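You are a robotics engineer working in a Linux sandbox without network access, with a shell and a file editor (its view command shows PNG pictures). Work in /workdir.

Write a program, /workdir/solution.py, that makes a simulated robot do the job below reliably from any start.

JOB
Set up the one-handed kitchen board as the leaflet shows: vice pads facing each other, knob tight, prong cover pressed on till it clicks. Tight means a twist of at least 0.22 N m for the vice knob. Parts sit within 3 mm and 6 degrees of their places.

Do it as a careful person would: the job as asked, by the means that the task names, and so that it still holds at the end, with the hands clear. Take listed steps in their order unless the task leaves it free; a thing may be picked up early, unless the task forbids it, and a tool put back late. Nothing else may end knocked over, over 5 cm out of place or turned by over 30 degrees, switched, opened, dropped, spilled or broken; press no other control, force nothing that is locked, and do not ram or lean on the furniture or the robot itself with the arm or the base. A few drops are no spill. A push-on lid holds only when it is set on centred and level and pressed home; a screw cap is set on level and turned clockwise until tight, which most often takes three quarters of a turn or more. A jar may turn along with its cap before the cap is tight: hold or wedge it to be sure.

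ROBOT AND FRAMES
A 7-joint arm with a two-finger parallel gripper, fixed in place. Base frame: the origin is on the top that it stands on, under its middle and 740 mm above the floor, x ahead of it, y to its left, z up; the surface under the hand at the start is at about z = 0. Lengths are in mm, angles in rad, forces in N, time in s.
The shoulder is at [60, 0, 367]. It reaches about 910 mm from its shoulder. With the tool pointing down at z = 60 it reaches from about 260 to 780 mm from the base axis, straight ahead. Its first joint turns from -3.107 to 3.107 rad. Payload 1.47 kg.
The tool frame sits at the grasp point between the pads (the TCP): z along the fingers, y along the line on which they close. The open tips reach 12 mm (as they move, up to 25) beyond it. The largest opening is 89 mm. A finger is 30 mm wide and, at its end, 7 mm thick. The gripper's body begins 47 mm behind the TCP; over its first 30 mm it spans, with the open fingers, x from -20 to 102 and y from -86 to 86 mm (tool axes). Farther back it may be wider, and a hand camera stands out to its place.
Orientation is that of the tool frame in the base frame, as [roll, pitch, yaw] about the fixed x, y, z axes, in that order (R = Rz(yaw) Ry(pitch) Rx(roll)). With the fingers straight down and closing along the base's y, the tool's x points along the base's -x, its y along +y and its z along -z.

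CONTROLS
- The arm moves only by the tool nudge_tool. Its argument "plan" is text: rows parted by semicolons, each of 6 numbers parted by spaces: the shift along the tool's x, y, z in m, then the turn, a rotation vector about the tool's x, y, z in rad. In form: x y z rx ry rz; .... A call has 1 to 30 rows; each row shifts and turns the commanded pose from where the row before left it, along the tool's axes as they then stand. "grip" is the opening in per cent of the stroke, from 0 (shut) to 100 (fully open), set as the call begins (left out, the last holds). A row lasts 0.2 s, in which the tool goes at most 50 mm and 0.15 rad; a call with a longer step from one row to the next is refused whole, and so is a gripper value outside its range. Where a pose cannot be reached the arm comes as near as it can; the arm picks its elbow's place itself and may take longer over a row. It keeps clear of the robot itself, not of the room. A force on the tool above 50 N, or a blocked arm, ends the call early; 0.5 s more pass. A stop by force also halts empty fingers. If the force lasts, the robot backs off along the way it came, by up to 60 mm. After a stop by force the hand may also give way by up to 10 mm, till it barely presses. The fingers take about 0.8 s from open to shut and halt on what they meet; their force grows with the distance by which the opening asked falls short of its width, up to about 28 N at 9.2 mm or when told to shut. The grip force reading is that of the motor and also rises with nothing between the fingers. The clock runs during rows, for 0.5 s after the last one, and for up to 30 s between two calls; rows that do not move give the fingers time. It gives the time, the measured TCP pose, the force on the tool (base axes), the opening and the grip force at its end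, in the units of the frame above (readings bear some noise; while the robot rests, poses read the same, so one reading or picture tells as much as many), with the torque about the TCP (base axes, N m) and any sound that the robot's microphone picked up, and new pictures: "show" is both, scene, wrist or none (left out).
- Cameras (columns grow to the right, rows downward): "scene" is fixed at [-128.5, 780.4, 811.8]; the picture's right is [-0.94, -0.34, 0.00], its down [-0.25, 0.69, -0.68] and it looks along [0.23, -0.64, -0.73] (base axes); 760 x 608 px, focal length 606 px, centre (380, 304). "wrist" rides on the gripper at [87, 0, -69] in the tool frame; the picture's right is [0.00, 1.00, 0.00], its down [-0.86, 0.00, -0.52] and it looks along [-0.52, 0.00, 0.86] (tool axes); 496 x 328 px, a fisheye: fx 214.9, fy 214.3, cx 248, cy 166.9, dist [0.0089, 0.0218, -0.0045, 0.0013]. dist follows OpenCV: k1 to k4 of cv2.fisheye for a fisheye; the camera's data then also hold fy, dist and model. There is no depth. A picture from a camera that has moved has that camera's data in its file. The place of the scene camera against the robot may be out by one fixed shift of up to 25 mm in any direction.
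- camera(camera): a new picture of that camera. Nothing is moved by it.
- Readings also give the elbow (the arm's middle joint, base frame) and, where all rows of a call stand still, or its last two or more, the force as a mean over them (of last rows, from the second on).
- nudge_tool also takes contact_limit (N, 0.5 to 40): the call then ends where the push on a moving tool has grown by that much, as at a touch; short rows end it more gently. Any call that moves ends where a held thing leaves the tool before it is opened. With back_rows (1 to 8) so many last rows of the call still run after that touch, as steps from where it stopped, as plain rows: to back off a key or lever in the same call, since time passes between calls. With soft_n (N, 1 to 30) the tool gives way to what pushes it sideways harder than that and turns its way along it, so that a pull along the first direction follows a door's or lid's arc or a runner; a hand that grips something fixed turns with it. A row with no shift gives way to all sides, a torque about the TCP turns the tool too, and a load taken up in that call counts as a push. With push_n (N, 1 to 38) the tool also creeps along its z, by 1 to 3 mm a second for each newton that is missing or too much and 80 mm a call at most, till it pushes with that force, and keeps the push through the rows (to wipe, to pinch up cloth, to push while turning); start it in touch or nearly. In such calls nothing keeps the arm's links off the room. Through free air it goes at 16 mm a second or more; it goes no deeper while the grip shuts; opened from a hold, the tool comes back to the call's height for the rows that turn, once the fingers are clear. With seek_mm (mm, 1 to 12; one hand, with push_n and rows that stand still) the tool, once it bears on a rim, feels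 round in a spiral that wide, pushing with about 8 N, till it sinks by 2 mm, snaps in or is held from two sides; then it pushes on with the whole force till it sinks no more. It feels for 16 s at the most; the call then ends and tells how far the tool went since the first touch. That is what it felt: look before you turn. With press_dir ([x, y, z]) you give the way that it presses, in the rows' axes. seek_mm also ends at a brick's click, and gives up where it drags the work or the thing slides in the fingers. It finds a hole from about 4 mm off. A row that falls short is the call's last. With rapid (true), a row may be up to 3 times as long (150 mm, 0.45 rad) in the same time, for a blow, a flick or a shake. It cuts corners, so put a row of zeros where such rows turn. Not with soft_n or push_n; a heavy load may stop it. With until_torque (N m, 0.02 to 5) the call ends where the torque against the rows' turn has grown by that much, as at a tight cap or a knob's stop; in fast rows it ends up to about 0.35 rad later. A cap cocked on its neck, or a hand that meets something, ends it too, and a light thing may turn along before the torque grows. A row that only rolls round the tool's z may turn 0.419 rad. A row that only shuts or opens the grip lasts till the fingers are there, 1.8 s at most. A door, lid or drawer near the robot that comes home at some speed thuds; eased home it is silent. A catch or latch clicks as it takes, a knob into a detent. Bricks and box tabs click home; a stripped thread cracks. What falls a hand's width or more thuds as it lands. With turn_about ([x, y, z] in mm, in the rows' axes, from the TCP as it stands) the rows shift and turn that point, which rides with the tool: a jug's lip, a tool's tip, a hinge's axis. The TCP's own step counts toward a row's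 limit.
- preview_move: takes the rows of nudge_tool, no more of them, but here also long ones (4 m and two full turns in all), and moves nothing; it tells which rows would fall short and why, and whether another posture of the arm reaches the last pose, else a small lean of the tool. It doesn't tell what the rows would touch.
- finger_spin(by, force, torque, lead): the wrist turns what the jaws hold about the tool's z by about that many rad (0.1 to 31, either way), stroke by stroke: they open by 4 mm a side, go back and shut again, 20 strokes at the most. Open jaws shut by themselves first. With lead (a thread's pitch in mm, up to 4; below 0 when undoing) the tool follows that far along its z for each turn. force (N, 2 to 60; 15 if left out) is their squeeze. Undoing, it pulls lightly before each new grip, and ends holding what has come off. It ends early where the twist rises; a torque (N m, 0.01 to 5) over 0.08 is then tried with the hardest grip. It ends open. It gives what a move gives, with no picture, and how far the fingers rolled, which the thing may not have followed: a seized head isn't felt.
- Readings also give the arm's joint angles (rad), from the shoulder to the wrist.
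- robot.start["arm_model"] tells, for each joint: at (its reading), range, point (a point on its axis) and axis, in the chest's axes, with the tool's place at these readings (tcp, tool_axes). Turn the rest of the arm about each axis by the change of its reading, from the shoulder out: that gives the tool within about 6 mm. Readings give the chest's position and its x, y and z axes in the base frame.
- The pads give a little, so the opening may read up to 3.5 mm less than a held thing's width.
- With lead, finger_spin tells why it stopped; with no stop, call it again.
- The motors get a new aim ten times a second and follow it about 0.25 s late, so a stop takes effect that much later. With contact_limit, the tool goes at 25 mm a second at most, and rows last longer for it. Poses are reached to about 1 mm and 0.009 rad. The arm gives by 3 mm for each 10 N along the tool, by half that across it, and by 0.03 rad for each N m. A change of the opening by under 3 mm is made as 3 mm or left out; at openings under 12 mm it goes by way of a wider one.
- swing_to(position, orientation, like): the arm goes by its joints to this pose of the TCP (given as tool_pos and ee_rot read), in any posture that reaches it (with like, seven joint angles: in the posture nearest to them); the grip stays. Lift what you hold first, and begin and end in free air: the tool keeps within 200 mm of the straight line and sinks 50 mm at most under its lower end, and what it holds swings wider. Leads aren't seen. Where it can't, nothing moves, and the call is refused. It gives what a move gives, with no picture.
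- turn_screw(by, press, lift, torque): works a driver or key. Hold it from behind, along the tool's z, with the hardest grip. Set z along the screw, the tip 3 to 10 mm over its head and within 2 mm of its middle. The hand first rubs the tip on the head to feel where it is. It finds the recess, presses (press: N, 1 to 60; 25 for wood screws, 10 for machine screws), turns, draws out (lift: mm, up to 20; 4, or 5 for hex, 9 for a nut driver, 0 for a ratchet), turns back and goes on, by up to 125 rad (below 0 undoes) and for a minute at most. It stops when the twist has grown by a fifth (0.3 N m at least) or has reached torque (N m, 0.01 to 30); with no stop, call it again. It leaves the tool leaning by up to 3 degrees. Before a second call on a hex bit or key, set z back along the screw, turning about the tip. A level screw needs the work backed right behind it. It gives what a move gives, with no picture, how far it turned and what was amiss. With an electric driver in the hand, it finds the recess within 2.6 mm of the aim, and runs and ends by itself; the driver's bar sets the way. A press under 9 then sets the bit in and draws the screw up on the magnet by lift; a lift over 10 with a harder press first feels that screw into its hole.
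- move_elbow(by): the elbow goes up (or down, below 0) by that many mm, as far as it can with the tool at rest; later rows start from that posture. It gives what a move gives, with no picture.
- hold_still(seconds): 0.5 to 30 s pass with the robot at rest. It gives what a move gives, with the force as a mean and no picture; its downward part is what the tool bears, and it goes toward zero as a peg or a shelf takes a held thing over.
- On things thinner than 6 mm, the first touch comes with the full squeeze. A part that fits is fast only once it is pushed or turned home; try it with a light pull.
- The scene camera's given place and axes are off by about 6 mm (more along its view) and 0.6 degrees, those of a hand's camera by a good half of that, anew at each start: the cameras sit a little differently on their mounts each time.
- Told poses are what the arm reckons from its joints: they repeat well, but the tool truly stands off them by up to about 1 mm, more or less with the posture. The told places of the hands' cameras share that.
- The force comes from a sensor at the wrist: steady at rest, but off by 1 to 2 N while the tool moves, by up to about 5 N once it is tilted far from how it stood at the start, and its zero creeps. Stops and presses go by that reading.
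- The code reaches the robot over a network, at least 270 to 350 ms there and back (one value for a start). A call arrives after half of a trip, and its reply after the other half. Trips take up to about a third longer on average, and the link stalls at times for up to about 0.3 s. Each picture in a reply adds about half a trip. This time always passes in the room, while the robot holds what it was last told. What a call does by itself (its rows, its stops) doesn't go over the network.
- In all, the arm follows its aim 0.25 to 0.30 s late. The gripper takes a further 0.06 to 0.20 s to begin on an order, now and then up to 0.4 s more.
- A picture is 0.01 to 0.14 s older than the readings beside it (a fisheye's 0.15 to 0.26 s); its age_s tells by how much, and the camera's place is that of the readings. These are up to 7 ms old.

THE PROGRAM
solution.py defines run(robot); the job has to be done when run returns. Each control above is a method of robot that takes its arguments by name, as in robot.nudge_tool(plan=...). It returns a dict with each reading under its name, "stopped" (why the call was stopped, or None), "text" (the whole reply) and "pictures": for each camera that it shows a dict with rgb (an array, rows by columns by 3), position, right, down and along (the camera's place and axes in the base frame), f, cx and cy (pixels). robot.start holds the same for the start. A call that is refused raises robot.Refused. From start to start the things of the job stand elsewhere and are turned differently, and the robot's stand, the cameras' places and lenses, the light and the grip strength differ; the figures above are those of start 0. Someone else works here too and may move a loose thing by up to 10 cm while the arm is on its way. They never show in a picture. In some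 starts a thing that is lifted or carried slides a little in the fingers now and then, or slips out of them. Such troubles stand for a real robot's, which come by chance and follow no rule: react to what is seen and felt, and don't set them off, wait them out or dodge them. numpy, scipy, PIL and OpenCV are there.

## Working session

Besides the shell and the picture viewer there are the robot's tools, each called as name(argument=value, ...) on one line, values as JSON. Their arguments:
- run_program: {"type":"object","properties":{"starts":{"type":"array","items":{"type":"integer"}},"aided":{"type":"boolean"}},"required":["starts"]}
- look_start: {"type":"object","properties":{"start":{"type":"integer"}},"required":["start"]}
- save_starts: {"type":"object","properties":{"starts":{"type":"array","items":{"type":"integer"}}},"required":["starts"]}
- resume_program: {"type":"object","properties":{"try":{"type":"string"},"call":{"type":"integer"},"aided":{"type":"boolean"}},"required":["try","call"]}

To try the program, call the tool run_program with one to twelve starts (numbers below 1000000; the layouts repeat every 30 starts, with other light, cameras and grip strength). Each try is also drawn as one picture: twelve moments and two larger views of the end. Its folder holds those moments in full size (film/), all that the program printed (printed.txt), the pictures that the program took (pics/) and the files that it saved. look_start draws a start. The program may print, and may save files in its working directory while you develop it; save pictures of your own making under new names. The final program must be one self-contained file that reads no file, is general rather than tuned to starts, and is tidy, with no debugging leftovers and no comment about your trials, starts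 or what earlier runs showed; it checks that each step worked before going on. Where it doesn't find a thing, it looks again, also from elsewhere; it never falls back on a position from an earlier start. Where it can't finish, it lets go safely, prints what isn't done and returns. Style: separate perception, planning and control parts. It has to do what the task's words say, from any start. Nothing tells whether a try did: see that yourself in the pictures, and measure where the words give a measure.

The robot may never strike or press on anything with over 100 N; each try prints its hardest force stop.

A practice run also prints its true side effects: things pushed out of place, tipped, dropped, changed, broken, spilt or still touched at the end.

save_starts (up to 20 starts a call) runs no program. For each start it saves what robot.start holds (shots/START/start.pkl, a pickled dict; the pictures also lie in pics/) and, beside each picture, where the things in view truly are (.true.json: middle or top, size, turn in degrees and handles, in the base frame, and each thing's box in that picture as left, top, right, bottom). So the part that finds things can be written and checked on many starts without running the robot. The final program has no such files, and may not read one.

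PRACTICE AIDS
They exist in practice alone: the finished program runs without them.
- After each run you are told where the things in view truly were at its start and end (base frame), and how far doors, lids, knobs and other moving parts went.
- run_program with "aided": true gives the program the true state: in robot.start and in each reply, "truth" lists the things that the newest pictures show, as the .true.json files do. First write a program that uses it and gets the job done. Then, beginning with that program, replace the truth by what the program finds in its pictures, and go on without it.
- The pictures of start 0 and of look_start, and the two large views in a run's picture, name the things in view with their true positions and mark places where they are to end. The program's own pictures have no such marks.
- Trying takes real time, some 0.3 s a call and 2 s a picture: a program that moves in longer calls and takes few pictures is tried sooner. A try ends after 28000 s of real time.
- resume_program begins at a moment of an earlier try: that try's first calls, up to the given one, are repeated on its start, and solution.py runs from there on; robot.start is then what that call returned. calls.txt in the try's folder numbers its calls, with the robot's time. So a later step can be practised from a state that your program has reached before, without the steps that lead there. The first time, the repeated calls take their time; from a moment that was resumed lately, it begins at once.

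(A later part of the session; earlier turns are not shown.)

```bash
cd /workdir && wc -l src/* && cat build.sh && ls
```

```text
   229 src/a_geometry.py
   100 src/b_robot.py
   142 src/c_models.py
   312 src/d_vision.py
   381 src/e_world.py
   173 src/f_motion.py
   355 src/g_grasps.py
   117 src/h_arm.py
   250 src/i_worker.py
   365 src/j_job.py
  2424 total
#!/bin/bash
cd /workdir
if [ "$1" = final ]; then cat src/*.py | grep -v '#D$' > solution.py; else cat src/*.py dev_log.py > solution.py; fi
python -c "import ast;ast.parse(open('solution.py').read())"
ba0.py
base0.py
base1.py
build.sh
cal0.npy
data.py
dev_collect.py
dev_drop.py
dev_log.py
dev_short.py
dev_x.py
dv.py
e1.py
e2.py
e3.py
e4.py
ed.py
kin0.py
lg.sh
lint.py
pics
q.py
q2.py
reg.py
runs
rv.py
shots
sm.sh
sm2.py
solution.py
src
src_029
start0
t1.py
t2.py
t3.py
t4.py
t5.py
t6.py
t7.py
t8.py
tab.py
util.py
v
```

```bash
cd /workdir && cat src/a_geometry.py src/b_robot.py src/c_models.py
```

```text
"""Set up the one-handed kitchen board as its leaflet shows.

Lengths are in mm and angles in rad; a pose is a 4 x 4 matrix in the base frame.
The file runs from geometry and models over perception and planning to control.
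"""
import functools
import itertools
from collections import namedtuple

import cv2
import numpy as np
from scipy.spatial import ConvexHull
from scipy.spatial.transform import Rotation

# =============================================================================
# Geometry
# =============================================================================

PI = np.pi
EX, EY, UP = np.eye(3)


def unit(v):
    v = np.asarray(v, float)
    return v / np.maximum(np.linalg.norm(v, axis=-1, keepdims=True), 1e-12)


def rot(vector):
    """Rotation matrices for rotation vectors."""
    vector = np.asarray(vector, float)
    return Rotation.from_rotvec(vector.reshape(-1, 3)).as_matrix().reshape(vector.shape + (3,))


def rotvec(matrix):
    return Rotation.from_matrix(matrix.reshape(-1, 3, 3)).as_rotvec().reshape(matrix.shape[:-1])


def about(axis, angle):
    """Rotation matrices about one axis, for any array of angles."""
    return rot(np.asarray(angle, float)[..., None] * axis)


def frame(position=(0, 0, 0), axes=np.eye(3)):
    position, axes = np.asarray(position, float), np.asarray(axes, float)
    pose = np.zeros(np.broadcast_shapes(position.shape[:-1], axes.shape[:-2]) + (4, 4))
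    pose[..., :3, :3], pose[..., :3, 3], pose[..., 3, 3] = axes, position, 1
    return pose


def inverse(pose):
    axes = np.swapaxes(pose[..., :3, :3], -1, -2)
    return frame(-(axes @ pose[..., :3, 3:])[..., 0], axes)


def carry(pose, points):
    """Points (n, 3) given in the frames of poses (..., 4, 4), as (..., n, 3)."""
    return points @ np.swapaxes(pose[..., :3, :3], -1, -2) + pose[..., None, :3, 3]


def shifted(pose, by):
    return frame(pose[..., :3, 3] + by, pose[..., :3, :3])


def nudged(pose, step):
    """The pose shifted by step[:3] and turned on the spot by step[3:6], in outer axes."""
    step = np.asarray(step, float)
    return frame(pose[..., :3, 3] + step[..., :3], rot(step[..., 3:6]) @ pose[..., :3, :3])


def offset(pose, origin):
    """The step that nudges origin into pose."""
    turn = rotvec(pose[..., :3, :3] @ np.swapaxes(origin[..., :3, :3], -1, -2))
    return np.concatenate([pose[..., :3, 3] - origin[..., :3, 3], turn], -1)


def swing_onto(a, b):
    """The smallest rotation that takes direction a to direction b."""
    axis = np.cross(a, b)
    if np.linalg.norm(axis) < 1e-9:
        axis = np.cross(a, EX if abs(a[0]) < 0.9 else EY)
    return rot(unit(axis) * np.arctan2(np.linalg.norm(np.cross(a, b)), np.dot(a, b)))


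def spread(half, step):
    """Middles of the equal cells, no longer than step, that fill -half..half."""
    n = max(1, int(np.ceil(2 * half / step)))
    return (np.arange(n) + 0.5) * 2 * half / n - half


class Solid:
    """A box, or a cylinder about its own z, with a colour and a radius on its edges."""

    def __init__(self, pose, half, round_=False, colour=None, fillet=0.0):
        self.pose, self.half = pose, np.asarray(half, float)
        self.round, self.colour, self.fillet = round_, colour, fillet

    def moved(self, pose):
        return Solid(pose @ self.pose, self.half, self.round, self.colour, self.fillet)

    def grown(self, by):
        return Solid(self.pose, self.half + by, self.round, self.colour, self.fillet)

    def local(self, points):
        return (points - self.pose[:3, 3]) @ self.pose[:3, :3]

    def distance(self, points):
        """Signed distance of points from the surface."""
        p = np.abs(self.local(points))
        if self.round:
            gaps = [np.hypot(p[..., 0], p[..., 1]) - self.half[0], p[..., 2] - self.half[2]]
        else:
            gaps = [p[..., k] - self.half[k] for k in range(3)]
        outside = np.sqrt(sum(np.maximum(g, 0) ** 2 for g in gaps))
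        return outside + np.minimum(np.maximum.reduce(gaps), 0)

    def hit(self, origin, rays):
        """Distance along unit rays to the surface; infinite for a miss."""
        o, d = self.local(origin), rays @ self.pose[:3, :3]
        d = np.where(np.abs(d) < 1e-9, 1e-9, d)
        a, b = (-self.half - o) / d, (self.half - o) / d
        near, far = np.minimum(a, b).max(-1), np.maximum(a, b).min(-1)
        if self.round:
            flat = (d[..., :2] ** 2).sum(-1)
            middle = -(o[..., :2] * d[..., :2]).sum(-1) / flat
            chord = middle ** 2 - ((o[..., :2] ** 2).sum(-1) - self.half[0] ** 2) / flat
            root = np.sqrt(np.maximum(chord, 0))
            near = np.where(chord > 0, np.maximum(near, middle - root), np.inf)
            far = np.minimum(far, middle + root)
        return np.where((near < far) & (near > 0), near, np.inf)

    def reach(self, directions):
        """How far the solid extends along unit directions."""
        d = np.abs(directions @ self.pose[:3, :3])
        if self.round:
            extent = np.hypot(d[..., 0], d[..., 1]) * self.half[0] + d[..., 2] * self.half[2]
        else:
            extent = d @ self.half
        return directions @ self.pose[:3, 3] + extent

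    def ring(self, step):
        angle = spread(PI, min(step / self.half[0], PI / 3))
        return np.stack([np.cos(angle), np.sin(angle), 0 * angle], 1)

    def patches(self, step):
        """Middles, normals and areas of small patches that tile the surface."""
        h, faces = self.half, []
        for k, sign in itertools.product([2] if self.round else range(3), (-1, 1)):
            i, j, normal = (k + 1) % 3, (k + 2) % 3, sign * np.eye(3)[k]
            a, b = np.meshgrid(spread(h[i], step), spread(h[j], step))
            p = np.outer(a, np.eye(3)[i]) + np.outer(b, np.eye(3)[j]) + normal * h[k]
            area = 4 * h[i] * h[j] / len(p)
            if self.round:
                p = p[np.hypot(p[:, 0], p[:, 1]) < h[0]]
            faces.append((p, np.tile(normal, (len(p), 1)), np.full(len(p), area)))
        if self.round:
            ring, levels = self.ring(step), spread(h[2], step)
            area = np.full(len(ring), 4 * PI * h[0] * h[2] / len(ring) / len(levels))
            faces += [(ring * h[0] + z * UP, ring, area) for z in levels]
        points, normals, areas = (np.concatenate(column) for column in zip(*faces))
        return carry(self.pose, points), normals @ self.pose[:3, :3].T, areas

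    def edges(self, step, eye=None):
        """Points and tangents along the edges, with a cylinder's two outlines as eye sees them."""
        h, lines = self.half, []
        if self.round:
            ring = self.ring(step)
            lines += [(ring * h[0] + z * UP, np.cross(UP, ring)) for z in (-h[2], h[2])]
            x, y, _ = (0, 0, 0) if eye is None else self.local(eye)
            if np.hypot(x, y) > h[0]:
                z = spread(h[2], step)
                for side in (-1, 1):
                    radial = about(UP, np.arctan2(y, x) + side * np.arccos(h[0] / np.hypot(x, y)))[:, 0]
                    lines.append((radial * h[0] + np.outer(z, UP), np.tile(UP, (len(z), 1))))
        else:
            for k, a, b in itertools.product(range(3), (-1, 1), (-1, 1)):
                along, t = np.eye(3)[k], spread(h[k], step)
                lines.append((np.roll([0, a, b], k) * h + np.outer(t, along), np.tile(along, (len(t), 1))))
        points, tangents = (np.concatenate(column) for column in zip(*lines))
        return carry(self.pose, points), tangents @ self.pose[:3, :3].T

    def cloud(self, step):
        """Points all over the surface, edges and corners included."""
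        points = [self.patches(step)[0], self.edges(step)[0]]
        if not self.round:
            points.append(carry(self.pose, np.array(list(itertools.product((-1, 1), repeat=3))) * self.half))
        return np.concatenate(points)


def box(x, y, z, colour=None, fillet=0.0):
    """A box from its ranges along x, y and z."""
    ranges = np.array([x, y, z], float)
    return Solid(frame(ranges.mean(1)), np.ptp(ranges, axis=1) / 2, False, colour, fillet)


def cylinder(diameter, z, colour=None, at=(0, 0), fillet=0.0):
    half = (diameter / 2, diameter / 2, (z[1] - z[0]) / 2)
    return Solid(frame((*at, np.mean(z))), half, True, colour, fillet)


def placed(solids, pose):
    return [solid.moved(pose) for solid in solids]


def first_hit(solids, origin, rays):
    """Distance to the nearest solid along each ray, and that solid's index (-1 for none)."""
    depth, index = np.full(rays.shape[:-1], 1e6), np.full(rays.shape[:-1], -1)
    for k, solid in enumerate(solids):
        line = solid.pose[:3, 3] - origin
        along = (rays * line).sum(-1)
        if ((line ** 2).sum(-1) - np.maximum(along, 0) ** 2 < solid.half @ solid.half).any():
            hit = solid.hit(origin, rays)
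            depth, index = np.minimum(depth, hit), np.where(hit < depth, k, index)
    return depth, index


def clearance(solids, points, limit=60.0):
    """Distance of each point from the nearest solid, up to a limit."""
    flat = points.reshape(-1, 3)
    nearest, columns = np.full(len(flat), float(limit)), flat.T.copy()
    least, most = columns.min(1, initial=np.inf), columns.max(1, initial=-np.inf)
    for solid in solids:
        extent = np.abs(solid.pose[:3, :3]) @ solid.half + limit
        low, high = solid.pose[:3, 3] - extent, solid.pose[:3, 3] + extent
        if (high > least).all() and (low < most).all():
            near = np.nonzero(((columns > low[:, None]) & (columns < high[:, None])).all(0))[0]
            nearest[near] = np.minimum(nearest[near], solid.distance(flat[near]))
    return nearest.reshape(points.shape[:-1])


# =============================================================================
# Model of the robot
# =============================================================================

SHOULDER = np.array([60.0, 0.0, 367.0])
UPPER_ARM = np.array([52.5, 0.0, 293.0])
FOREARM = np.array([-77.5, 0.0, 342.5])
WRIST_OFFSET, HAND_LENGTH = 76.0, 247.0
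JOINT_LOW = np.array([-3.054, -2.025, -3.054, -0.052, -3.054, -1.658, -3.054])
JOINT_HIGH = np.array([3.054, 2.059, 3.054, 3.159, 3.054, 3.107, 3.054])
TOOL_FLIP = np.diag([-1.0, -1.0, 1.0])
FULL_OPENING = 88.7
PAD_HALF_WIDTH = 15.0
CAMERA_IN_TOOL = np.array([87.0, 0.0, -69.0])
POINTING_DOWN = np.diag([1.0, -1.0, -1.0])

PLATE = box((-140, 140), (-140, 210), (70, 100))
COLUMN = cylinder(126, (100, 425), at=(60, 0))
POLE = cylinder(70, (100, 1500), at=(-100, 170))
STAND = [PLATE, COLUMN, POLE, cylinder(240, (0, 70)), cylinder(110, (100, 112), at=(-100, 170))]


def tip_depth(opening):
    """How far the finger tips reach beyond the TCP."""
    return np.sqrt(55.0 ** 2 - (opening / 2 - 9) ** 2) - 30.0


def finger_solids(opening):
    tip, y = tip_depth(opening), opening / 2
    heights, thickness = (0, 20, 36, 46, 52, 57, 75), (7.5, 12, 17, 23, 33, 44)
    return [box((-PAD_HALF_WIDTH, PAD_HALF_WIDTH), (side * y, side * (y + thick)), (tip - high, tip - low))
            for side in (-1, 1) for low, high, thick in zip(heights, heights[1:], thickness)]


def hand_solids(opening):
    """The gripper with its fingers and its camera, in the tool frame."""
    knuckles = max(53.0, opening / 2 + 42)
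    return finger_solids(opening) + [
        box((-20, 20), (-knuckles, knuckles), (-90, -47)),
        box((-38, 38), (-60, 60), (-160, -80)),
        box((-65, -38), (-30, 30), (-180, -105)),
        Solid(frame((93, 0, -79), about(EY, -0.544)), (14, 14, 14)),
        box((38, 108), (-12, 12), (-175, -95)),
        cylinder(96, (-HAND_LENGTH, -160))]


@functools.cache
def hand_cloud(opening):
    """Points on the hand's surface, closer together on the fingers."""
    solids = hand_solids(opening)
    points = np.concatenate([s.cloud(np.clip(6 - 0.12 * s.pose[2, 3], 6, 30)) for s in solids])
    return points[clearance(solids, points, 1) > -0.1]


def link_frames(q):
    """Elbow, wrist and tool frames for joint angles (..., 7)."""
    q = np.asarray(q, float)
    upper = about(UP, q[..., 0]) @ about(EY, q[..., 1]) @ about(UP, q[..., 2])
    elbow = frame(SHOULDER + upper @ UPPER_ARM, upper @ about(EY, q[..., 3]))
    wrist = elbow @ frame(FOREARM, about(UP, q[..., 4]) @ about(EY, q[..., 5]))
    return elbow, wrist, wrist @ frame((-WRIST_OFFSET, 0, HAND_LENGTH), about(UP, q[..., 6]) @ TOOL_FLIP)


def tool_pose(q):
    return link_frames(q)[2]


def solve_arm(tool, last):
    """Joint angles (n, 2 m, 7) for tool poses (n, 4, 4) and angles (n, m) of the last joint.

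    Each angle of the last joint leaves two places for the elbow. NaN marks no solution.
    """
    last = np.concatenate([last, last], 1)
    branch = np.repeat([1.0, -1.0], last.shape[1] // 2)
    wrist = (tool[:, :3, :3] @ TOOL_FLIP)[:, None] @ about(UP, -last)
    span = tool[:, None, :3, 3] - HAND_LENGTH * wrist[..., 2] + WRIST_OFFSET * wrist[..., 0] - SHOULDER
    a, b = np.linalg.norm(UPPER_ARM), np.linalg.norm(FOREARM)
    bend = ((span ** 2).sum(-1) - a * a - b * b) / (2 * a * b)
    q4 = np.arccos(np.clip(bend, -1, 1)) + np.arctan2(*UPPER_ARM[::2]) - np.arctan2(*FOREARM[::2])
    inner = UPPER_ARM + about(EY, q4) @ FOREARM
    lead = np.arctan2(inner[..., 0], inner[..., 2])
    line, hinge = unit(span), wrist[..., 1]
    along = (line * hinge).sum(-1)
    across = unit(hinge - along[..., None] * line)
    c = -along / np.tan(q4 - lead) / np.sqrt(np.maximum(1 - along ** 2, 1e-9))
    s = branch * np.sqrt(np.maximum(1 - c * c, 0))
    ahead = c[..., None] * across + s[..., None] * np.cross(line, across)
    y = np.cross(line, ahead)
    z = np.cos(lead)[..., None] * line - np.sin(lead)[..., None] * ahead
    x = np.cross(y, z)
    sign = np.where(x[..., 2] < 0, 1.0, -1.0)
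    rest = np.swapaxes(np.stack([x, y, z], -1) @ about(EY, q4), -1, -2) @ wrist
    q = np.stack([np.arctan2(sign * z[..., 1], sign * z[..., 0]), sign * np.arccos(np.clip(z[..., 2], -1, 1)),
                  np.arctan2(sign * y[..., 2], -sign * x[..., 2]), q4,
                  np.arctan2(-rest[..., 0, 1], rest[..., 1, 1]),
                  np.arctan2(-rest[..., 2, 0], rest[..., 2, 2]), last], -1)
    q[(np.abs(bend) > 1) | (np.abs(c) > 1)] = np.nan
    return q


# =============================================================================
# Models of the board, its parts and their surroundings
# =============================================================================

def sphere_directions(n):
    z, angle = spread(1.0, 2.0 / n), np.arange(n) * PI * (3 - np.sqrt(5))
    return np.stack([np.sqrt(1 - z * z) * np.cos(angle), np.sqrt(1 - z * z) * np.sin(angle), z], 1)


class Shape:
    """Solids together with the patches of their surface that show from each direction."""

    DIRECTIONS = sphere_directions(300)

    def __init__(self, solids, step):
        self.solids = solids
        parts = [s.patches(step * (0.6 if s.colour == 'steel' else 1)) for s in solids]
        points, normals, areas = (np.concatenate(column) for column in zip(*parts))
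        colours = np.concatenate([[s.colour] * len(p[0]) for s, p in zip(solids, parts)])
        facing = np.maximum(self.DIRECTIONS @ normals.T, 0)
        rays = np.broadcast_to(self.DIRECTIONS[:, None], facing.shape + (3,))
        lifted, opaque = points + 0.05 * normals, [s for s in solids if s.colour != 'air']
        shown = areas * facing * (first_hit(opaque, lifted, rays)[1] < 0) * (clearance(opaque, lifted) > 0)
        keep = shown.any(0) & (colours != 'air')
        self.points, self.colours, self.shown = points[keep], colours[keep], shown[:, keep]
        self.centre = np.average(points, 0, areas * (colours != 'air'))
        self.radius = np.linalg.norm(points - self.centre, axis=1).max()
        self.cloud = np.concatenate([s.cloud(max(step, 10)) for s in solids])

    def reach(self, directions):
        return np.max([s.reach(directions) for s in self.solids], 0)


class Kind(Shape):
    """A kind of part. Its z points up once it is fitted, and z = 0 is the face it then rests on.

    rests: directions that point up when it lies still, the likeliest first.
    turns: how many turns about its z look alike.
    grips: the solid that the fingers may take, and the axis along which they close on it.
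    """

    def __init__(self, name, solids, step, rests, turns, grips):
        super().__init__(solids, step)
        self.name, self.colour, self.grips = name, solids[0].colour, grips
        self.rests = [unit(up) for up in rests]
        self.round = turns > 2
        self.alike = frame(axes=about(UP, np.arange(turns) * 2 * PI / turns))

    def resting(self, up, places, headings):
        """Poses in which it lies with its middle over the places (n, 3), which are on its support."""
        axes = about(UP, headings) @ swing_onto(up, UP)
        return frame(places + self.reach(-up) * UP - (axes @ self.centre) * (1, 1, 0), axes)

    def middle(self, pose):
        return pose[..., :3, :3] @ self.centre + pose[..., :3, 3]


def pins(spacing):
    return [cylinder(7, (-13, 0), 'steel', (side * spacing / 2, 0)) for side in (-1, 1)]


def guard(name, length, spacing, grips):
    body = box((-length / 2, length / 2), (-6, 6), (0, 20), 'red', 1.5)
    return Kind(name, [body] + pins(spacing), 5, [UP, EY, -UP, EX], 2, grips)


LONG_GUARD = guard('long bread guard', 120, 84, [(0, 1), (0, 2)])
SHORT_GUARD = guard('short bread guard', 80, 52, [(0, 1), (0, 0), (0, 2)])
GUARDS = (SHORT_GUARD, LONG_GUARD)
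HOLDER = Kind('prong holder', [cylinder(40, (0, 27), 'green', fillet=1), cylinder(26, (27, 45), 'air')],
              5, [UP, EX, -UP], 24, [(0, 1)])
COVER = Kind('prong cover', [cylinder(47.6, (0, 36.7), 'yellow', fillet=0.7)], 6, [UP, EX, -UP], 24, [(0, 1)])
FIXED_JAW = Kind('fixed vice jaw', [box((-38, 38), (-8, 8), (0, 34), 'orange', 1.5),
                                    box((-35, 35), (8, 11), (3, 32), 'black')] + pins(52),
                 5, [EY, -EY, UP, -UP, EX, -EX], 1, [(0, 0), (0, 2)])
SLIDING_JAW = Kind('sliding vice jaw', [box((-50.3, 33.7), (-17, 17), (0, 12), 'orange', 0.5),
                                        box((33.7, 47.5), (-38, 38), (0, 34), 'orange', 1.5),
                                        box((47.5, 50.5), (-35, 35), (3, 32), 'black'),
                                        box((-39, 19), (-4.5, 4.5), (-0.02, 12.02), 'hole')],
                   6, [UP, -EX, (0.26, 0, -1), (0.25, 1, 0), (0.25, -1, 0)], 1, [(0, 1), (1, 1), (0, 2)])
KNOB = Kind('vice knob', [cylinder(35.3, (13, 26.9), 'black'), cylinder(23.6, (0, 13), 'black'),
                          cylinder(35.3, (26.9, 27), 'sheen')], 4, [UP, -UP, (1, 0, -0.5)], 24, [(0, 1)])
PEG = Kind('jar peg', [cylinder(22, (0, 35.5), 'blue'), cylinder(14.6, (35.5, 40), 'blue'),
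                       cylinder(9, (-14, 0), 'steel')], 4, [UP, EX, -UP], 24, [(0, 1)])
LARGE_BLOCK, SMALL_BLOCK = (Kind('parts block', [box((-75, 75), (-half, half), (0, 20), 'wood')], 14, [UP], 2, [])
                            for half in (70, 25))
KIT = {LARGE_BLOCK: 1, SMALL_BLOCK: 1, LONG_GUARD: 1, SHORT_GUARD: 1, HOLDER: 1, COVER: 1, FIXED_JAW: 1,
       SLIDING_JAW: 1, PEG: 3, KNOB: 1}

# The board's frame lies in the middle of its top; x runs from the guards to the vice, y towards the vice side.
BOARD_TOP, BOARD_WIDTH = 28.0, 220.0
PEG_HOLES = [(47, -86.8), (47, -7.2), (116, -47)]
PIN_HOLES = [(-127, -94), (-43, -94), (-155, -71), (-155, -19), (150, 86), (150, 34)]
POCKET, STUD, STUD_HEIGHT = (-95, 55), (20, 60), 23.0
POCKET_HOLLOW = cylinder(47, (-18, 0.5), at=POCKET)
BOARD_SLAB = box((-170, 170), (-110, 110), (-16.5, 0), 'white')
BOARD_MARKS = ([BOARD_SLAB] + [cylinder(7.8, (0, 0.02), 'hole', at) for at in PIN_HOLES]
               + [cylinder(9.8, (0, 0.02), 'hole', at) for at in PEG_HOLES] + [cylinder(41, (0, 0.02), 'hole', POCKET)])
BOARD_BODY = [box((-170, 170), (-110, 110), (-BOARD_TOP, 0)), cylinder(8, (0, STUD_HEIGHT), at=STUD),
              cylinder(8, (0, 11), at=(46.5, 60))]


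def bordered(half_x, half_y, width, step):
    """A white sheet with a dark band round it."""
    x, y, z = half_x + width, half_y + width, (-0.1, 0)
    bands = [((-x, x), (half_y, y)), ((-x, x), (-y, -half_y)), ((half_x, x), (-half_y, half_y)),
             ((-x, -half_x), (-half_y, half_y))]
    return Shape([box((-half_x, half_x), (-half_y, half_y), z, 'white')] + [box(*b, z, 'dim') for b in bands], step)


BOARD_OUTLINE = bordered(170, 110, 36, 20)

# The leaflet's frame lies in the middle of its lower edge, with y pointing away from the reader.
LEAFLET_SLOPE = frame(axes=about(EX, PI / 2 - 0.47))
LEAFLET_BODY = placed([box((-210, 210), (0, 297), (-60, 0))], LEAFLET_SLOPE) + [box((-210, 210), (90, 200), (0, 175))]
LEAFLET_OUTLINE = Shape(placed([box((-210, 210), (0, 30), (-0.1, 0), 'white')]
                               + [box(side * np.array(x), (30, 150), (-0.1, 0), colour) for side in (-1, 1)
                                  for x, colour in (((180, 210), 'white'), ((210, 240), 'dim'))], LEAFLET_SLOPE)
                        + [box((-210, 210), (-25, 0), (0, 0.1), 'dim')], 12)

TABLE = box((-2000, 2000), (-2000, 2000), (-200, 0))
# In the board's frame: the part of the table on which the kit lies, and the wall behind it.
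WORK_AREA = box((-590, 590), (-340, 360), (-100, 100))
WALL = box((-3000, 3000), (375, 600), (-100, 2000))


# The leaflet's steps. seat: the part's pose on the board; entry: how far above it the part first meets anything;
# push: the force that takes it home; lean: how far the hand may lean meanwhile; needs: what has to be there first;
# under: what shuts it in later on.
Step = namedtuple('Step', 'kind seat entry push lean needs under', defaults=(12, 1.1, None, None))
STEPS = [Step(SHORT_GUARD, frame((-155, -45, 0), about(UP, PI / 2)), 13),
         Step(LONG_GUARD, frame((-85, -94, 0)), 13),
         Step(HOLDER, frame((*POCKET, -12)), 12, under=COVER),
         Step(COVER, frame((*POCKET, 1)), 33, push=23, lean=0.3, needs=HOLDER),
         Step(FIXED_JAW, frame((150, 60, 0), about(UP, PI / 2)), 13),
         Step(SLIDING_JAW, frame((43.5, 60, 0)), STUD_HEIGHT, under=KNOB),
         Step(KNOB, frame((*STUD, 12)), STUD_HEIGHT - 12, push=5, lean=0.1, needs=SLIDING_JAW)]
STEPS += [Step(PEG, frame((*hole, 0)), 14) for hole in PEG_HOLES]
STEP_OF = {step.kind: index for index, step in enumerate(STEPS)}
THREAD_PITCH, TIGHT = 1.25, 0.22
```

```bash
cd /workdir && cat src/d_vision.py
```

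```text
# =============================================================================
# Perception: pictures, and fitting models to them
# =============================================================================

# Middle and half width of the hue in degrees, and the least saturation.
HUES = {'red': (-2, 14, 0.33), 'orange': (23, 10, 0.57), 'yellow': (45, 9, 0.53), 'green': (130, 40, 0.2),
        'blue': (218, 22, 0.42), 'wood': (33, 9, 0.27)}
# Weights on red, green and blue that give nothing for grey and most for the colour.
CHROMA = {'red': (1, -0.8, -0.2), 'orange': (1, -0.5, -0.5), 'yellow': (0.5, 0.5, -1), 'green': (-0.6, 1, -0.4),
          'blue': (-0.8, -0.2, 1), 'wood': (0.7, 0.3, -1)}
# Greys from dark to light; None is whatever lies behind.
GREYS = ['black', 'hole', 'sheen', None, 'white']


def ramp(value, middle, width):
    return np.clip((value - middle) / width, -1, 1)


def sample(image, pixels):
    """Image values at pixel positions (..., 2); nothing outside the image."""
    flat = pixels.reshape(-1, 2).astype(np.float32)
    padded = np.zeros((-(-max(len(flat), 1) // 1024) * 1024, 2), np.float32)
    padded[:len(flat)] = flat
    values = cv2.remap(image, padded.reshape(-1, 1024, 2), None, cv2.INTER_LINEAR)
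    return values.reshape(-1, *image.shape[2:])[:len(flat)].reshape(pixels.shape[:-1] + image.shape[2:])


class Calibration:
    """What the hand camera differs by from its told data."""

    def __init__(self):
        self.nominal, self.mount = None, np.eye(4)
        self.gains = np.ones(3, np.float32)
        self.glare = 0.0


class View:
    """One picture of the hand camera."""

    def __init__(self, picture, tool, opening, calibration):
        self.data, self.calibration = picture, calibration
        axes = Rotation.from_matrix(np.stack([picture[k] for k in ('right', 'down', 'along')], 1)).as_matrix()
        if calibration.nominal is None:
            calibration.nominal = inverse(tool) @ frame(picture['position'], axes)
        # The camera's axes are told more finely than the tool's; the arm is steered by the tool's position.
        self.tool = frame(tool[:3, 3], axes @ calibration.nominal[:3, :3].T)
        self.hand = placed(hand_solids(opening) + [box((-20, 25), (-70, 70), (-80, -44))], self.tool)
        self.opening, self.load = opening, []
        self.angles = np.linspace(0, 1.5, 300)
        self.develop()

    def develop(self):
        self.rgb = self.data['rgb'].astype(np.float32) / 255 * self.calibration.gains
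        self.hue, self.saturation, self.value = cv2.split(cv2.cvtColor(self.rgb, cv2.COLOR_RGB2HSV))
        self.grey, self.chroma = self.rgb.mean(2), self.value * self.saturation
        self.tints = {}

    @property
    def pose(self):
        return self.tool @ self.calibration.nominal @ self.calibration.mount

    @property
    def eye(self):
        return self.pose[:3, 3]

    def bend(self, angle):
        k, square = self.data['dist'], angle * angle
        return angle * (1 + square * (k[0] + square * (k[1] + square * (k[2] + square * k[3]))))

    def project(self, points):
        pose, d = self.pose, self.data
        p = (points - pose[:3, 3]) @ pose[:3, :3]
        radius = np.maximum(np.hypot(p[..., 0], p[..., 1]), 1e-9)
        scale = self.bend(np.minimum(np.arctan2(radius, p[..., 2]), 1.5)) / radius
        return p[..., :2] * scale[..., None] * (d['f'], d['fy']) + (d['cx'], d['cy'])

    def rays(self, pixels):
        d = self.data
        p = (pixels - (d['cx'], d['cy'])) / (d['f'], d['fy'])
        angle = np.interp(np.linalg.norm(p, axis=-1), self.bend(self.angles), self.angles)[..., None]
        return np.concatenate([unit(p) * np.sin(angle), np.cos(angle)], -1) @ self.pose[:3, :3].T

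    def inside(self, pixels, margin=2):
        size = np.array(self.grey.shape[::-1])
        radius = np.linalg.norm(pixels - (self.data['cx'], self.data['cy']), axis=-1)
        return ((pixels > margin) & (pixels < size - 1 - margin)).all(-1) & (radius < size[0] / 2 - 4 - margin)

    def sees(self, points, occluders=(), slack=1.5):
        """Which points are in the picture with nothing in front of them."""
        lines = points - self.eye
        solids = [s.grown(slack) for s in self.hand + STAND + list(occluders)]
        free = first_hit(solids, self.eye, unit(lines))[0] > np.linalg.norm(lines, axis=-1) - 3 * slack - 1
        return free & self.inside(self.project(points))

    def onto_level(self, pixels, height):
        rays = self.rays(pixels)
        return self.eye + rays * ((height - self.eye[2]) / np.minimum(rays[..., 2], -1e-3))[..., None]

    def scale(self, point):
        """Pixels for each mm at a point."""
        return self.data['f'] / np.linalg.norm(point - self.eye, axis=-1)

    def tint(self, colour):
        """For each pixel, from -1 to 1: how much it speaks for this hue. Deep shade says little."""
        if colour not in self.tints:
            middle, width, least = HUES[colour]
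            tests = [ramp(-np.abs((self.hue - middle + 180) % 360 - 180), -width, 3),
                     ramp(self.saturation, least, 0.08), ramp(self.chroma, 0.05, 0.02)]
            if colour == 'wood':
                tests += [ramp(-self.saturation, -0.62, 0.06), ramp(self.chroma, 0.1, 0.03)]
            self.tints[colour] = np.maximum(np.minimum.reduce(tests), -np.clip((self.value - 0.1) / 0.12, 0.05, 1))
        return self.tints[colour]

    def evidence(self, colour, region):
        """The same for any colour of a model; greys are judged against the plain ground in a region."""
        if colour in HUES:
            return self.tint(colour)
        if colour in ('white', 'dim'):
            light = self.rgb.min(2)
            white = ramp(light / np.percentile(light, 95), 0.62, 0.12)
            return white if colour == 'white' else -white
        if colour == 'hole':
            return np.full_like(self.grey, 0.5)
        plain = ramp(-self.chroma, -0.1, 0.03)
        ground = np.median(np.r_[self.value[region & (plain > 0)], 0.4])
        contrast = np.log((self.value + 0.03) / (ground + 0.03))
        if colour == 'steel':
            contrast = np.abs(contrast) if ground > 0.65 else contrast
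            return np.minimum(np.clip(contrast / 0.15 - 0.7, -0.7, 1.5), plain + 0.5)
        return np.minimum(np.clip(-contrast / 0.3 - (0.4 if colour == 'sheen' else 0.9), -1, 0.7), plain)


class Matcher:
    """Scores poses of a shape by the colours that the views show where it would be."""

    def __init__(self, shape, views, around, occluders, span=None):
        self.shape, self.sights = shape, []
        span = shape.radius + 45 if span is None else span
        for view in views:
            rows, columns = np.mgrid[0:view.grey.shape[0]:2, 0:view.grey.shape[1]:2]
            pixels = np.stack([columns, rows], -1) + 0.5
            reach = span * view.scale(around) * 1.4 + 3
            near = view.inside(pixels) & (np.linalg.norm(pixels - view.project(around), axis=-1) < reach)
            if not near.any():
                continue
            known = np.zeros(near.shape, np.float32)
            known[near] = view.sees(view.onto_level(pixels[near], around[2]), occluders)
            known = cv2.resize(known, view.grey.shape[::-1], interpolation=cv2.INTER_NEAREST)
            maps = [(shape.colours == c, (view.evidence(c, known > 0) * known).astype(np.float32))
                    for c in np.unique(shape.colours)]
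            self.sights.append((view, known, maps))

    def project(self, poses):
        points = carry(poses, self.shape.points)
        middles = carry(poses, self.shape.centre[None])[:, 0]
        for view, known, maps in self.sights:
            towards = ((view.eye - middles)[:, None] @ poses[:, :3, :3])[:, 0]
            areas = self.shape.shown[(towards @ Shape.DIRECTIONS.T).argmax(1)] * view.scale(middles)[:, None] ** 2
            yield view.project(points), areas, known, maps

    def scores(self, poses):
        """Pixels that agree with each pose, less those that do not."""
        total = np.zeros(len(poses))
        for pixels, areas, _, maps in self.project(poses):
            for patches, evidence in maps:
                total += (sample(evidence, pixels[:, patches]) * areas[:, patches]).sum(1)
        return total

    def agreement(self, pose):
        """The share, from -1 to 1, of the pixels in sight that agree with the pose, and their number."""
        seen = sum((sample(known, pixels) * areas).sum() for pixels, areas, known, _ in self.project(pose[None]))
        return self.scores(pose[None])[0] / max(seen, 1.0), seen

    def search(self, poses, scatter, rounds=5, keep=8, brood=10):
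        """For each group of poses (g, n, 4, 4), the best pose and its score after random steps of a shrinking size."""
        rng, groups = np.random.default_rng(1), np.arange(len(poses))
        centre, back = frame(self.shape.centre), frame(-self.shape.centre)
        scores = self.scores(poses.reshape(-1, 4, 4)).reshape(len(poses), -1)
        for k in range(rounds):
            best = groups[:, None], np.argsort(-scores, 1)[:, :keep]
            parents = np.repeat(poses[best], brood, 1)
            young = nudged(parents @ centre, rng.normal(size=parents.shape[:2] + (6,)) * scatter * 0.65 ** k) @ back
            poses = np.concatenate([poses[best], young], 1)
            scores = np.concatenate([scores[best], self.scores(young.reshape(-1, 4, 4)).reshape(len(poses), -1)], 1)
        return poses[groups, scores.argmax(1)], scores.max(1)


def edge_channel(colour, other):
    """Weights on red, green and blue that fall across the border from one colour to the other."""
    if colour in CHROMA and other != colour:
        return CHROMA[colour]
    if colour in GREYS and other in CHROMA:
        return -np.array(CHROMA[other])
    if colour in GREYS and other in GREYS and colour != other:
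        return np.full(3, np.sign(GREYS.index(colour) - GREYS.index(other)) / 3)
    return np.zeros(3)


class Edges:
    """Points on the outlines of placed solids, and how far from them one view shows the outlines."""

    def __init__(self, solids, view, occluders, reach):
        solids = [s for s in solids if s.colour != 'air']
        step = 3.0 / view.scale(solids[0].pose[:3, 3])
        lines = [s.edges(step * (3 if s.half.max() > 100 else 1), view.eye) for s in solids]
        points, tangents = (np.concatenate(column) for column in zip(*lines))
        owner = np.repeat(np.arange(len(solids)), [len(line[0]) for line in lines])
        rays = unit(points - view.eye)
        distance = np.linalg.norm(points - view.eye, axis=1)
        outward = unit(np.cross(rays, tangents))
        middles = np.array([s.pose[:3, 3] for s in solids])
        outward *= np.where(((points - middles[owner]) * outward).sum(1) < 0, -1, 1)[:, None]
        inner_depth, inner = first_hit(solids, view.eye, unit(points - 0.15 * outward - view.eye))
        scenery = solids + [s for s in occluders if s.colour == solids[0].colour]
        outer = first_hit(scenery, view.eye, unit(points + 0.3 * outward - view.eye))[1]
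        colours = [s.colour for s in scenery] + [None]
        channels = np.array([[edge_channel(a.colour, b) for b in colours] for a in solids], float)[inner, outer]
        beside = points + outward / view.scale(points)[:, None]
        clear = view.sees(points, occluders, 0.3) & view.sees(beside, occluders, 0.3)
        keep = clear & (inner == owner) & channels.any(1) & (inner_depth > distance - 4)
        for k, solid in enumerate(solids):
            local = np.abs(outward[owner == k] @ solid.pose[:3, :3])
            corner = np.hypot(local[:, 0], local[:, 1]) + local[:, 2] if solid.round else local.sum(1)
            points[owner == k] -= (solid.fillet * (corner - 1))[:, None] * outward[owner == k]
        self.points, outward, tangents = points[keep], outward[keep], tangents[keep]
        self.colours = np.array(colours, object)[owner[keep]]
        pixels = view.project(self.points)
        slopes = np.stack([view.project(self.points + 0.1 * axis) - pixels for axis in np.eye(3)], -1) / 0.1
        normals = unit((slopes @ tangents[..., None])[..., 0] @ np.array([[0, 1.0], [-1, 0]]))
        normals *= np.sign(((slopes @ outward[..., None])[..., 0] * normals).sum(1))[:, None]
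        self.gradients = (normals[:, None] @ slopes)[:, 0]
        self.measure(view, pixels, normals, channels[keep], reach)

    def measure(self, view, pixels, normals, channels, reach):
        ticks = np.arange(-reach - 1.5, reach + 1.6, 0.5)
        profiles = sum(sample(view.rgb, pixels[:, None] + ticks[:, None] * normals[:, None]
                              + side * normals[:, None, ::-1] * (1, -1)) for side in (-0.7, 0, 0.7)) / 3
        profiles = (profiles * channels[:, None]).sum(-1)
        fall = profiles[:, :-4] + profiles[:, 1:-3] - profiles[:, 3:-1] - profiles[:, 4:]
        ticks, rows = ticks[2:-2], np.arange(len(fall))
        peak = (fall[:, 1:-1] * np.exp(-0.5 * (ticks[1:-1] / (reach + 1)) ** 2)).argmax(1) + 1
        left, top, right = fall[rows, peak - 1], fall[rows, peak], fall[rows, peak + 1]
        curvature = np.minimum(left - 2 * top + right, -1e-6)
        self.misses = ticks[peak] + np.clip(0.25 * (left - right) / curvature, -0.5, 0.5)
        self.misses -= view.calibration.glare * ((self.colours == 'white') * 1.0 - (self.colours == 'hole'))
        self.weights = np.clip((top - 0.025) / 0.06, 0, 1) * (np.abs(self.misses) < reach + 0.25)

    def slopes(self, origin):
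        """How the outlines move in the picture with a shift, and with a turn about the origin."""
        return np.hstack([self.gradients, np.cross(self.points - origin, self.gradients)])

    @property
    def close(self):
        return self.weights * (np.abs(self.misses) < 1.0)


def robust_step(slopes, edges, prior, sigma, reach):
    """Least squares step that gives little heed to stray misses and is drawn towards the prior."""
    misses, weights = np.concatenate([e.misses for e in edges]), np.concatenate([e.weights for e in edges])
    step, scale = np.zeros(len(prior)), 0.25 + 0.15 * reach
    for k in range(6):
        w = weights / (1 + ((misses - slopes @ step) / (scale * (3 if k == 0 else 1))) ** 2)
        information = (slopes.T * w) @ slopes + np.diag(1 / sigma ** 2)
        step = np.linalg.solve(information, (slopes.T * w) @ misses + prior / sigma ** 2)
    return step


def fit_edges(solids, prior, sigma, views, occluders=(), reaches=(5, 3, 2, 1.5), axes=np.eye(3)):
    """The pose near the prior at which the solids' outlines lie on those in the views.

    sigma is the prior's spread along and about the given axes. Also gives the share of outline that fits.
    """
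    pose, basis = prior, np.kron(np.eye(2), axes)
    for reach in reaches:
        edges = [Edges(placed(solids, pose), view, occluders, reach) for view in views]
        slopes = np.concatenate([e.slopes(pose[:3, 3]) for e in edges]) @ basis
        # Blur makes all outlines seem a little wider or narrower; a seventh unknown takes that up.
        step = robust_step(np.column_stack([slopes, np.ones(len(slopes))]), edges,
                           np.r_[offset(prior, pose) @ basis, 0], np.r_[sigma, 0.2], reach)
        pose = nudged(pose, basis @ step[:6])
    return pose, sum(e.close.sum() for e in edges) / max(len(slopes), 25)


def fit_part(kind, pose, tight, loose, views, occluders, axes=np.eye(3)):
    """Fit a part within the tight spread, or within the loose one where that fits clearly better."""
    centred, prior = placed(kind.solids, frame(-kind.centre)), pose @ frame(kind.centre)
    pose, quality = fit_edges(centred, prior, tight, views, occluders, axes=axes)
    if loose is not None:
        free, free_quality = fit_edges(centred, prior, loose, views, occluders, (8, 5, 3, 2, 1.5), axes=axes)
        if free_quality > quality + 0.08:
            pose, quality = free, free_quality
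    return pose @ frame(-kind.centre), quality


def calibrate(board, views, occluders):
    """Correct the camera's mount from views of the board all round; gives the board's pose."""
    calibration = views[0].calibration
    sigma = np.array([20, 20, 1.0, 0.003, 0.003, 0.1, 4, 4, 4, 0.01, 0.01, 0.01, 0.3])
    level = frame((*board[:2, 3], BOARD_TOP), board[:3, :3])
    for reach in (8, 6, 4, 2, 1.5, 1.5):
        edges = [Edges(placed(BOARD_MARKS, board), view, occluders, reach) for view in views]
        slopes = np.concatenate([np.column_stack([
            e.slopes(board[:3, 3]), -e.slopes(view.eye) @ np.kron(np.eye(2), view.pose[:3, :3]),
            (e.colours == 'white') * 1.0 - (e.colours == 'hole')]) for e, view in zip(edges, views)])
        prior = np.r_[offset(level, board), offset(np.eye(4), calibration.mount), -calibration.glare]
        step = robust_step(slopes, edges, prior, sigma, reach)
        board = nudged(board, step[:6])
        calibration.mount = calibration.mount @ frame(step[6:9], rot(step[9:12]))
        calibration.glare += step[12]
    return board, sum(e.close.sum() for e in edges) / max(len(slopes), 25)
```

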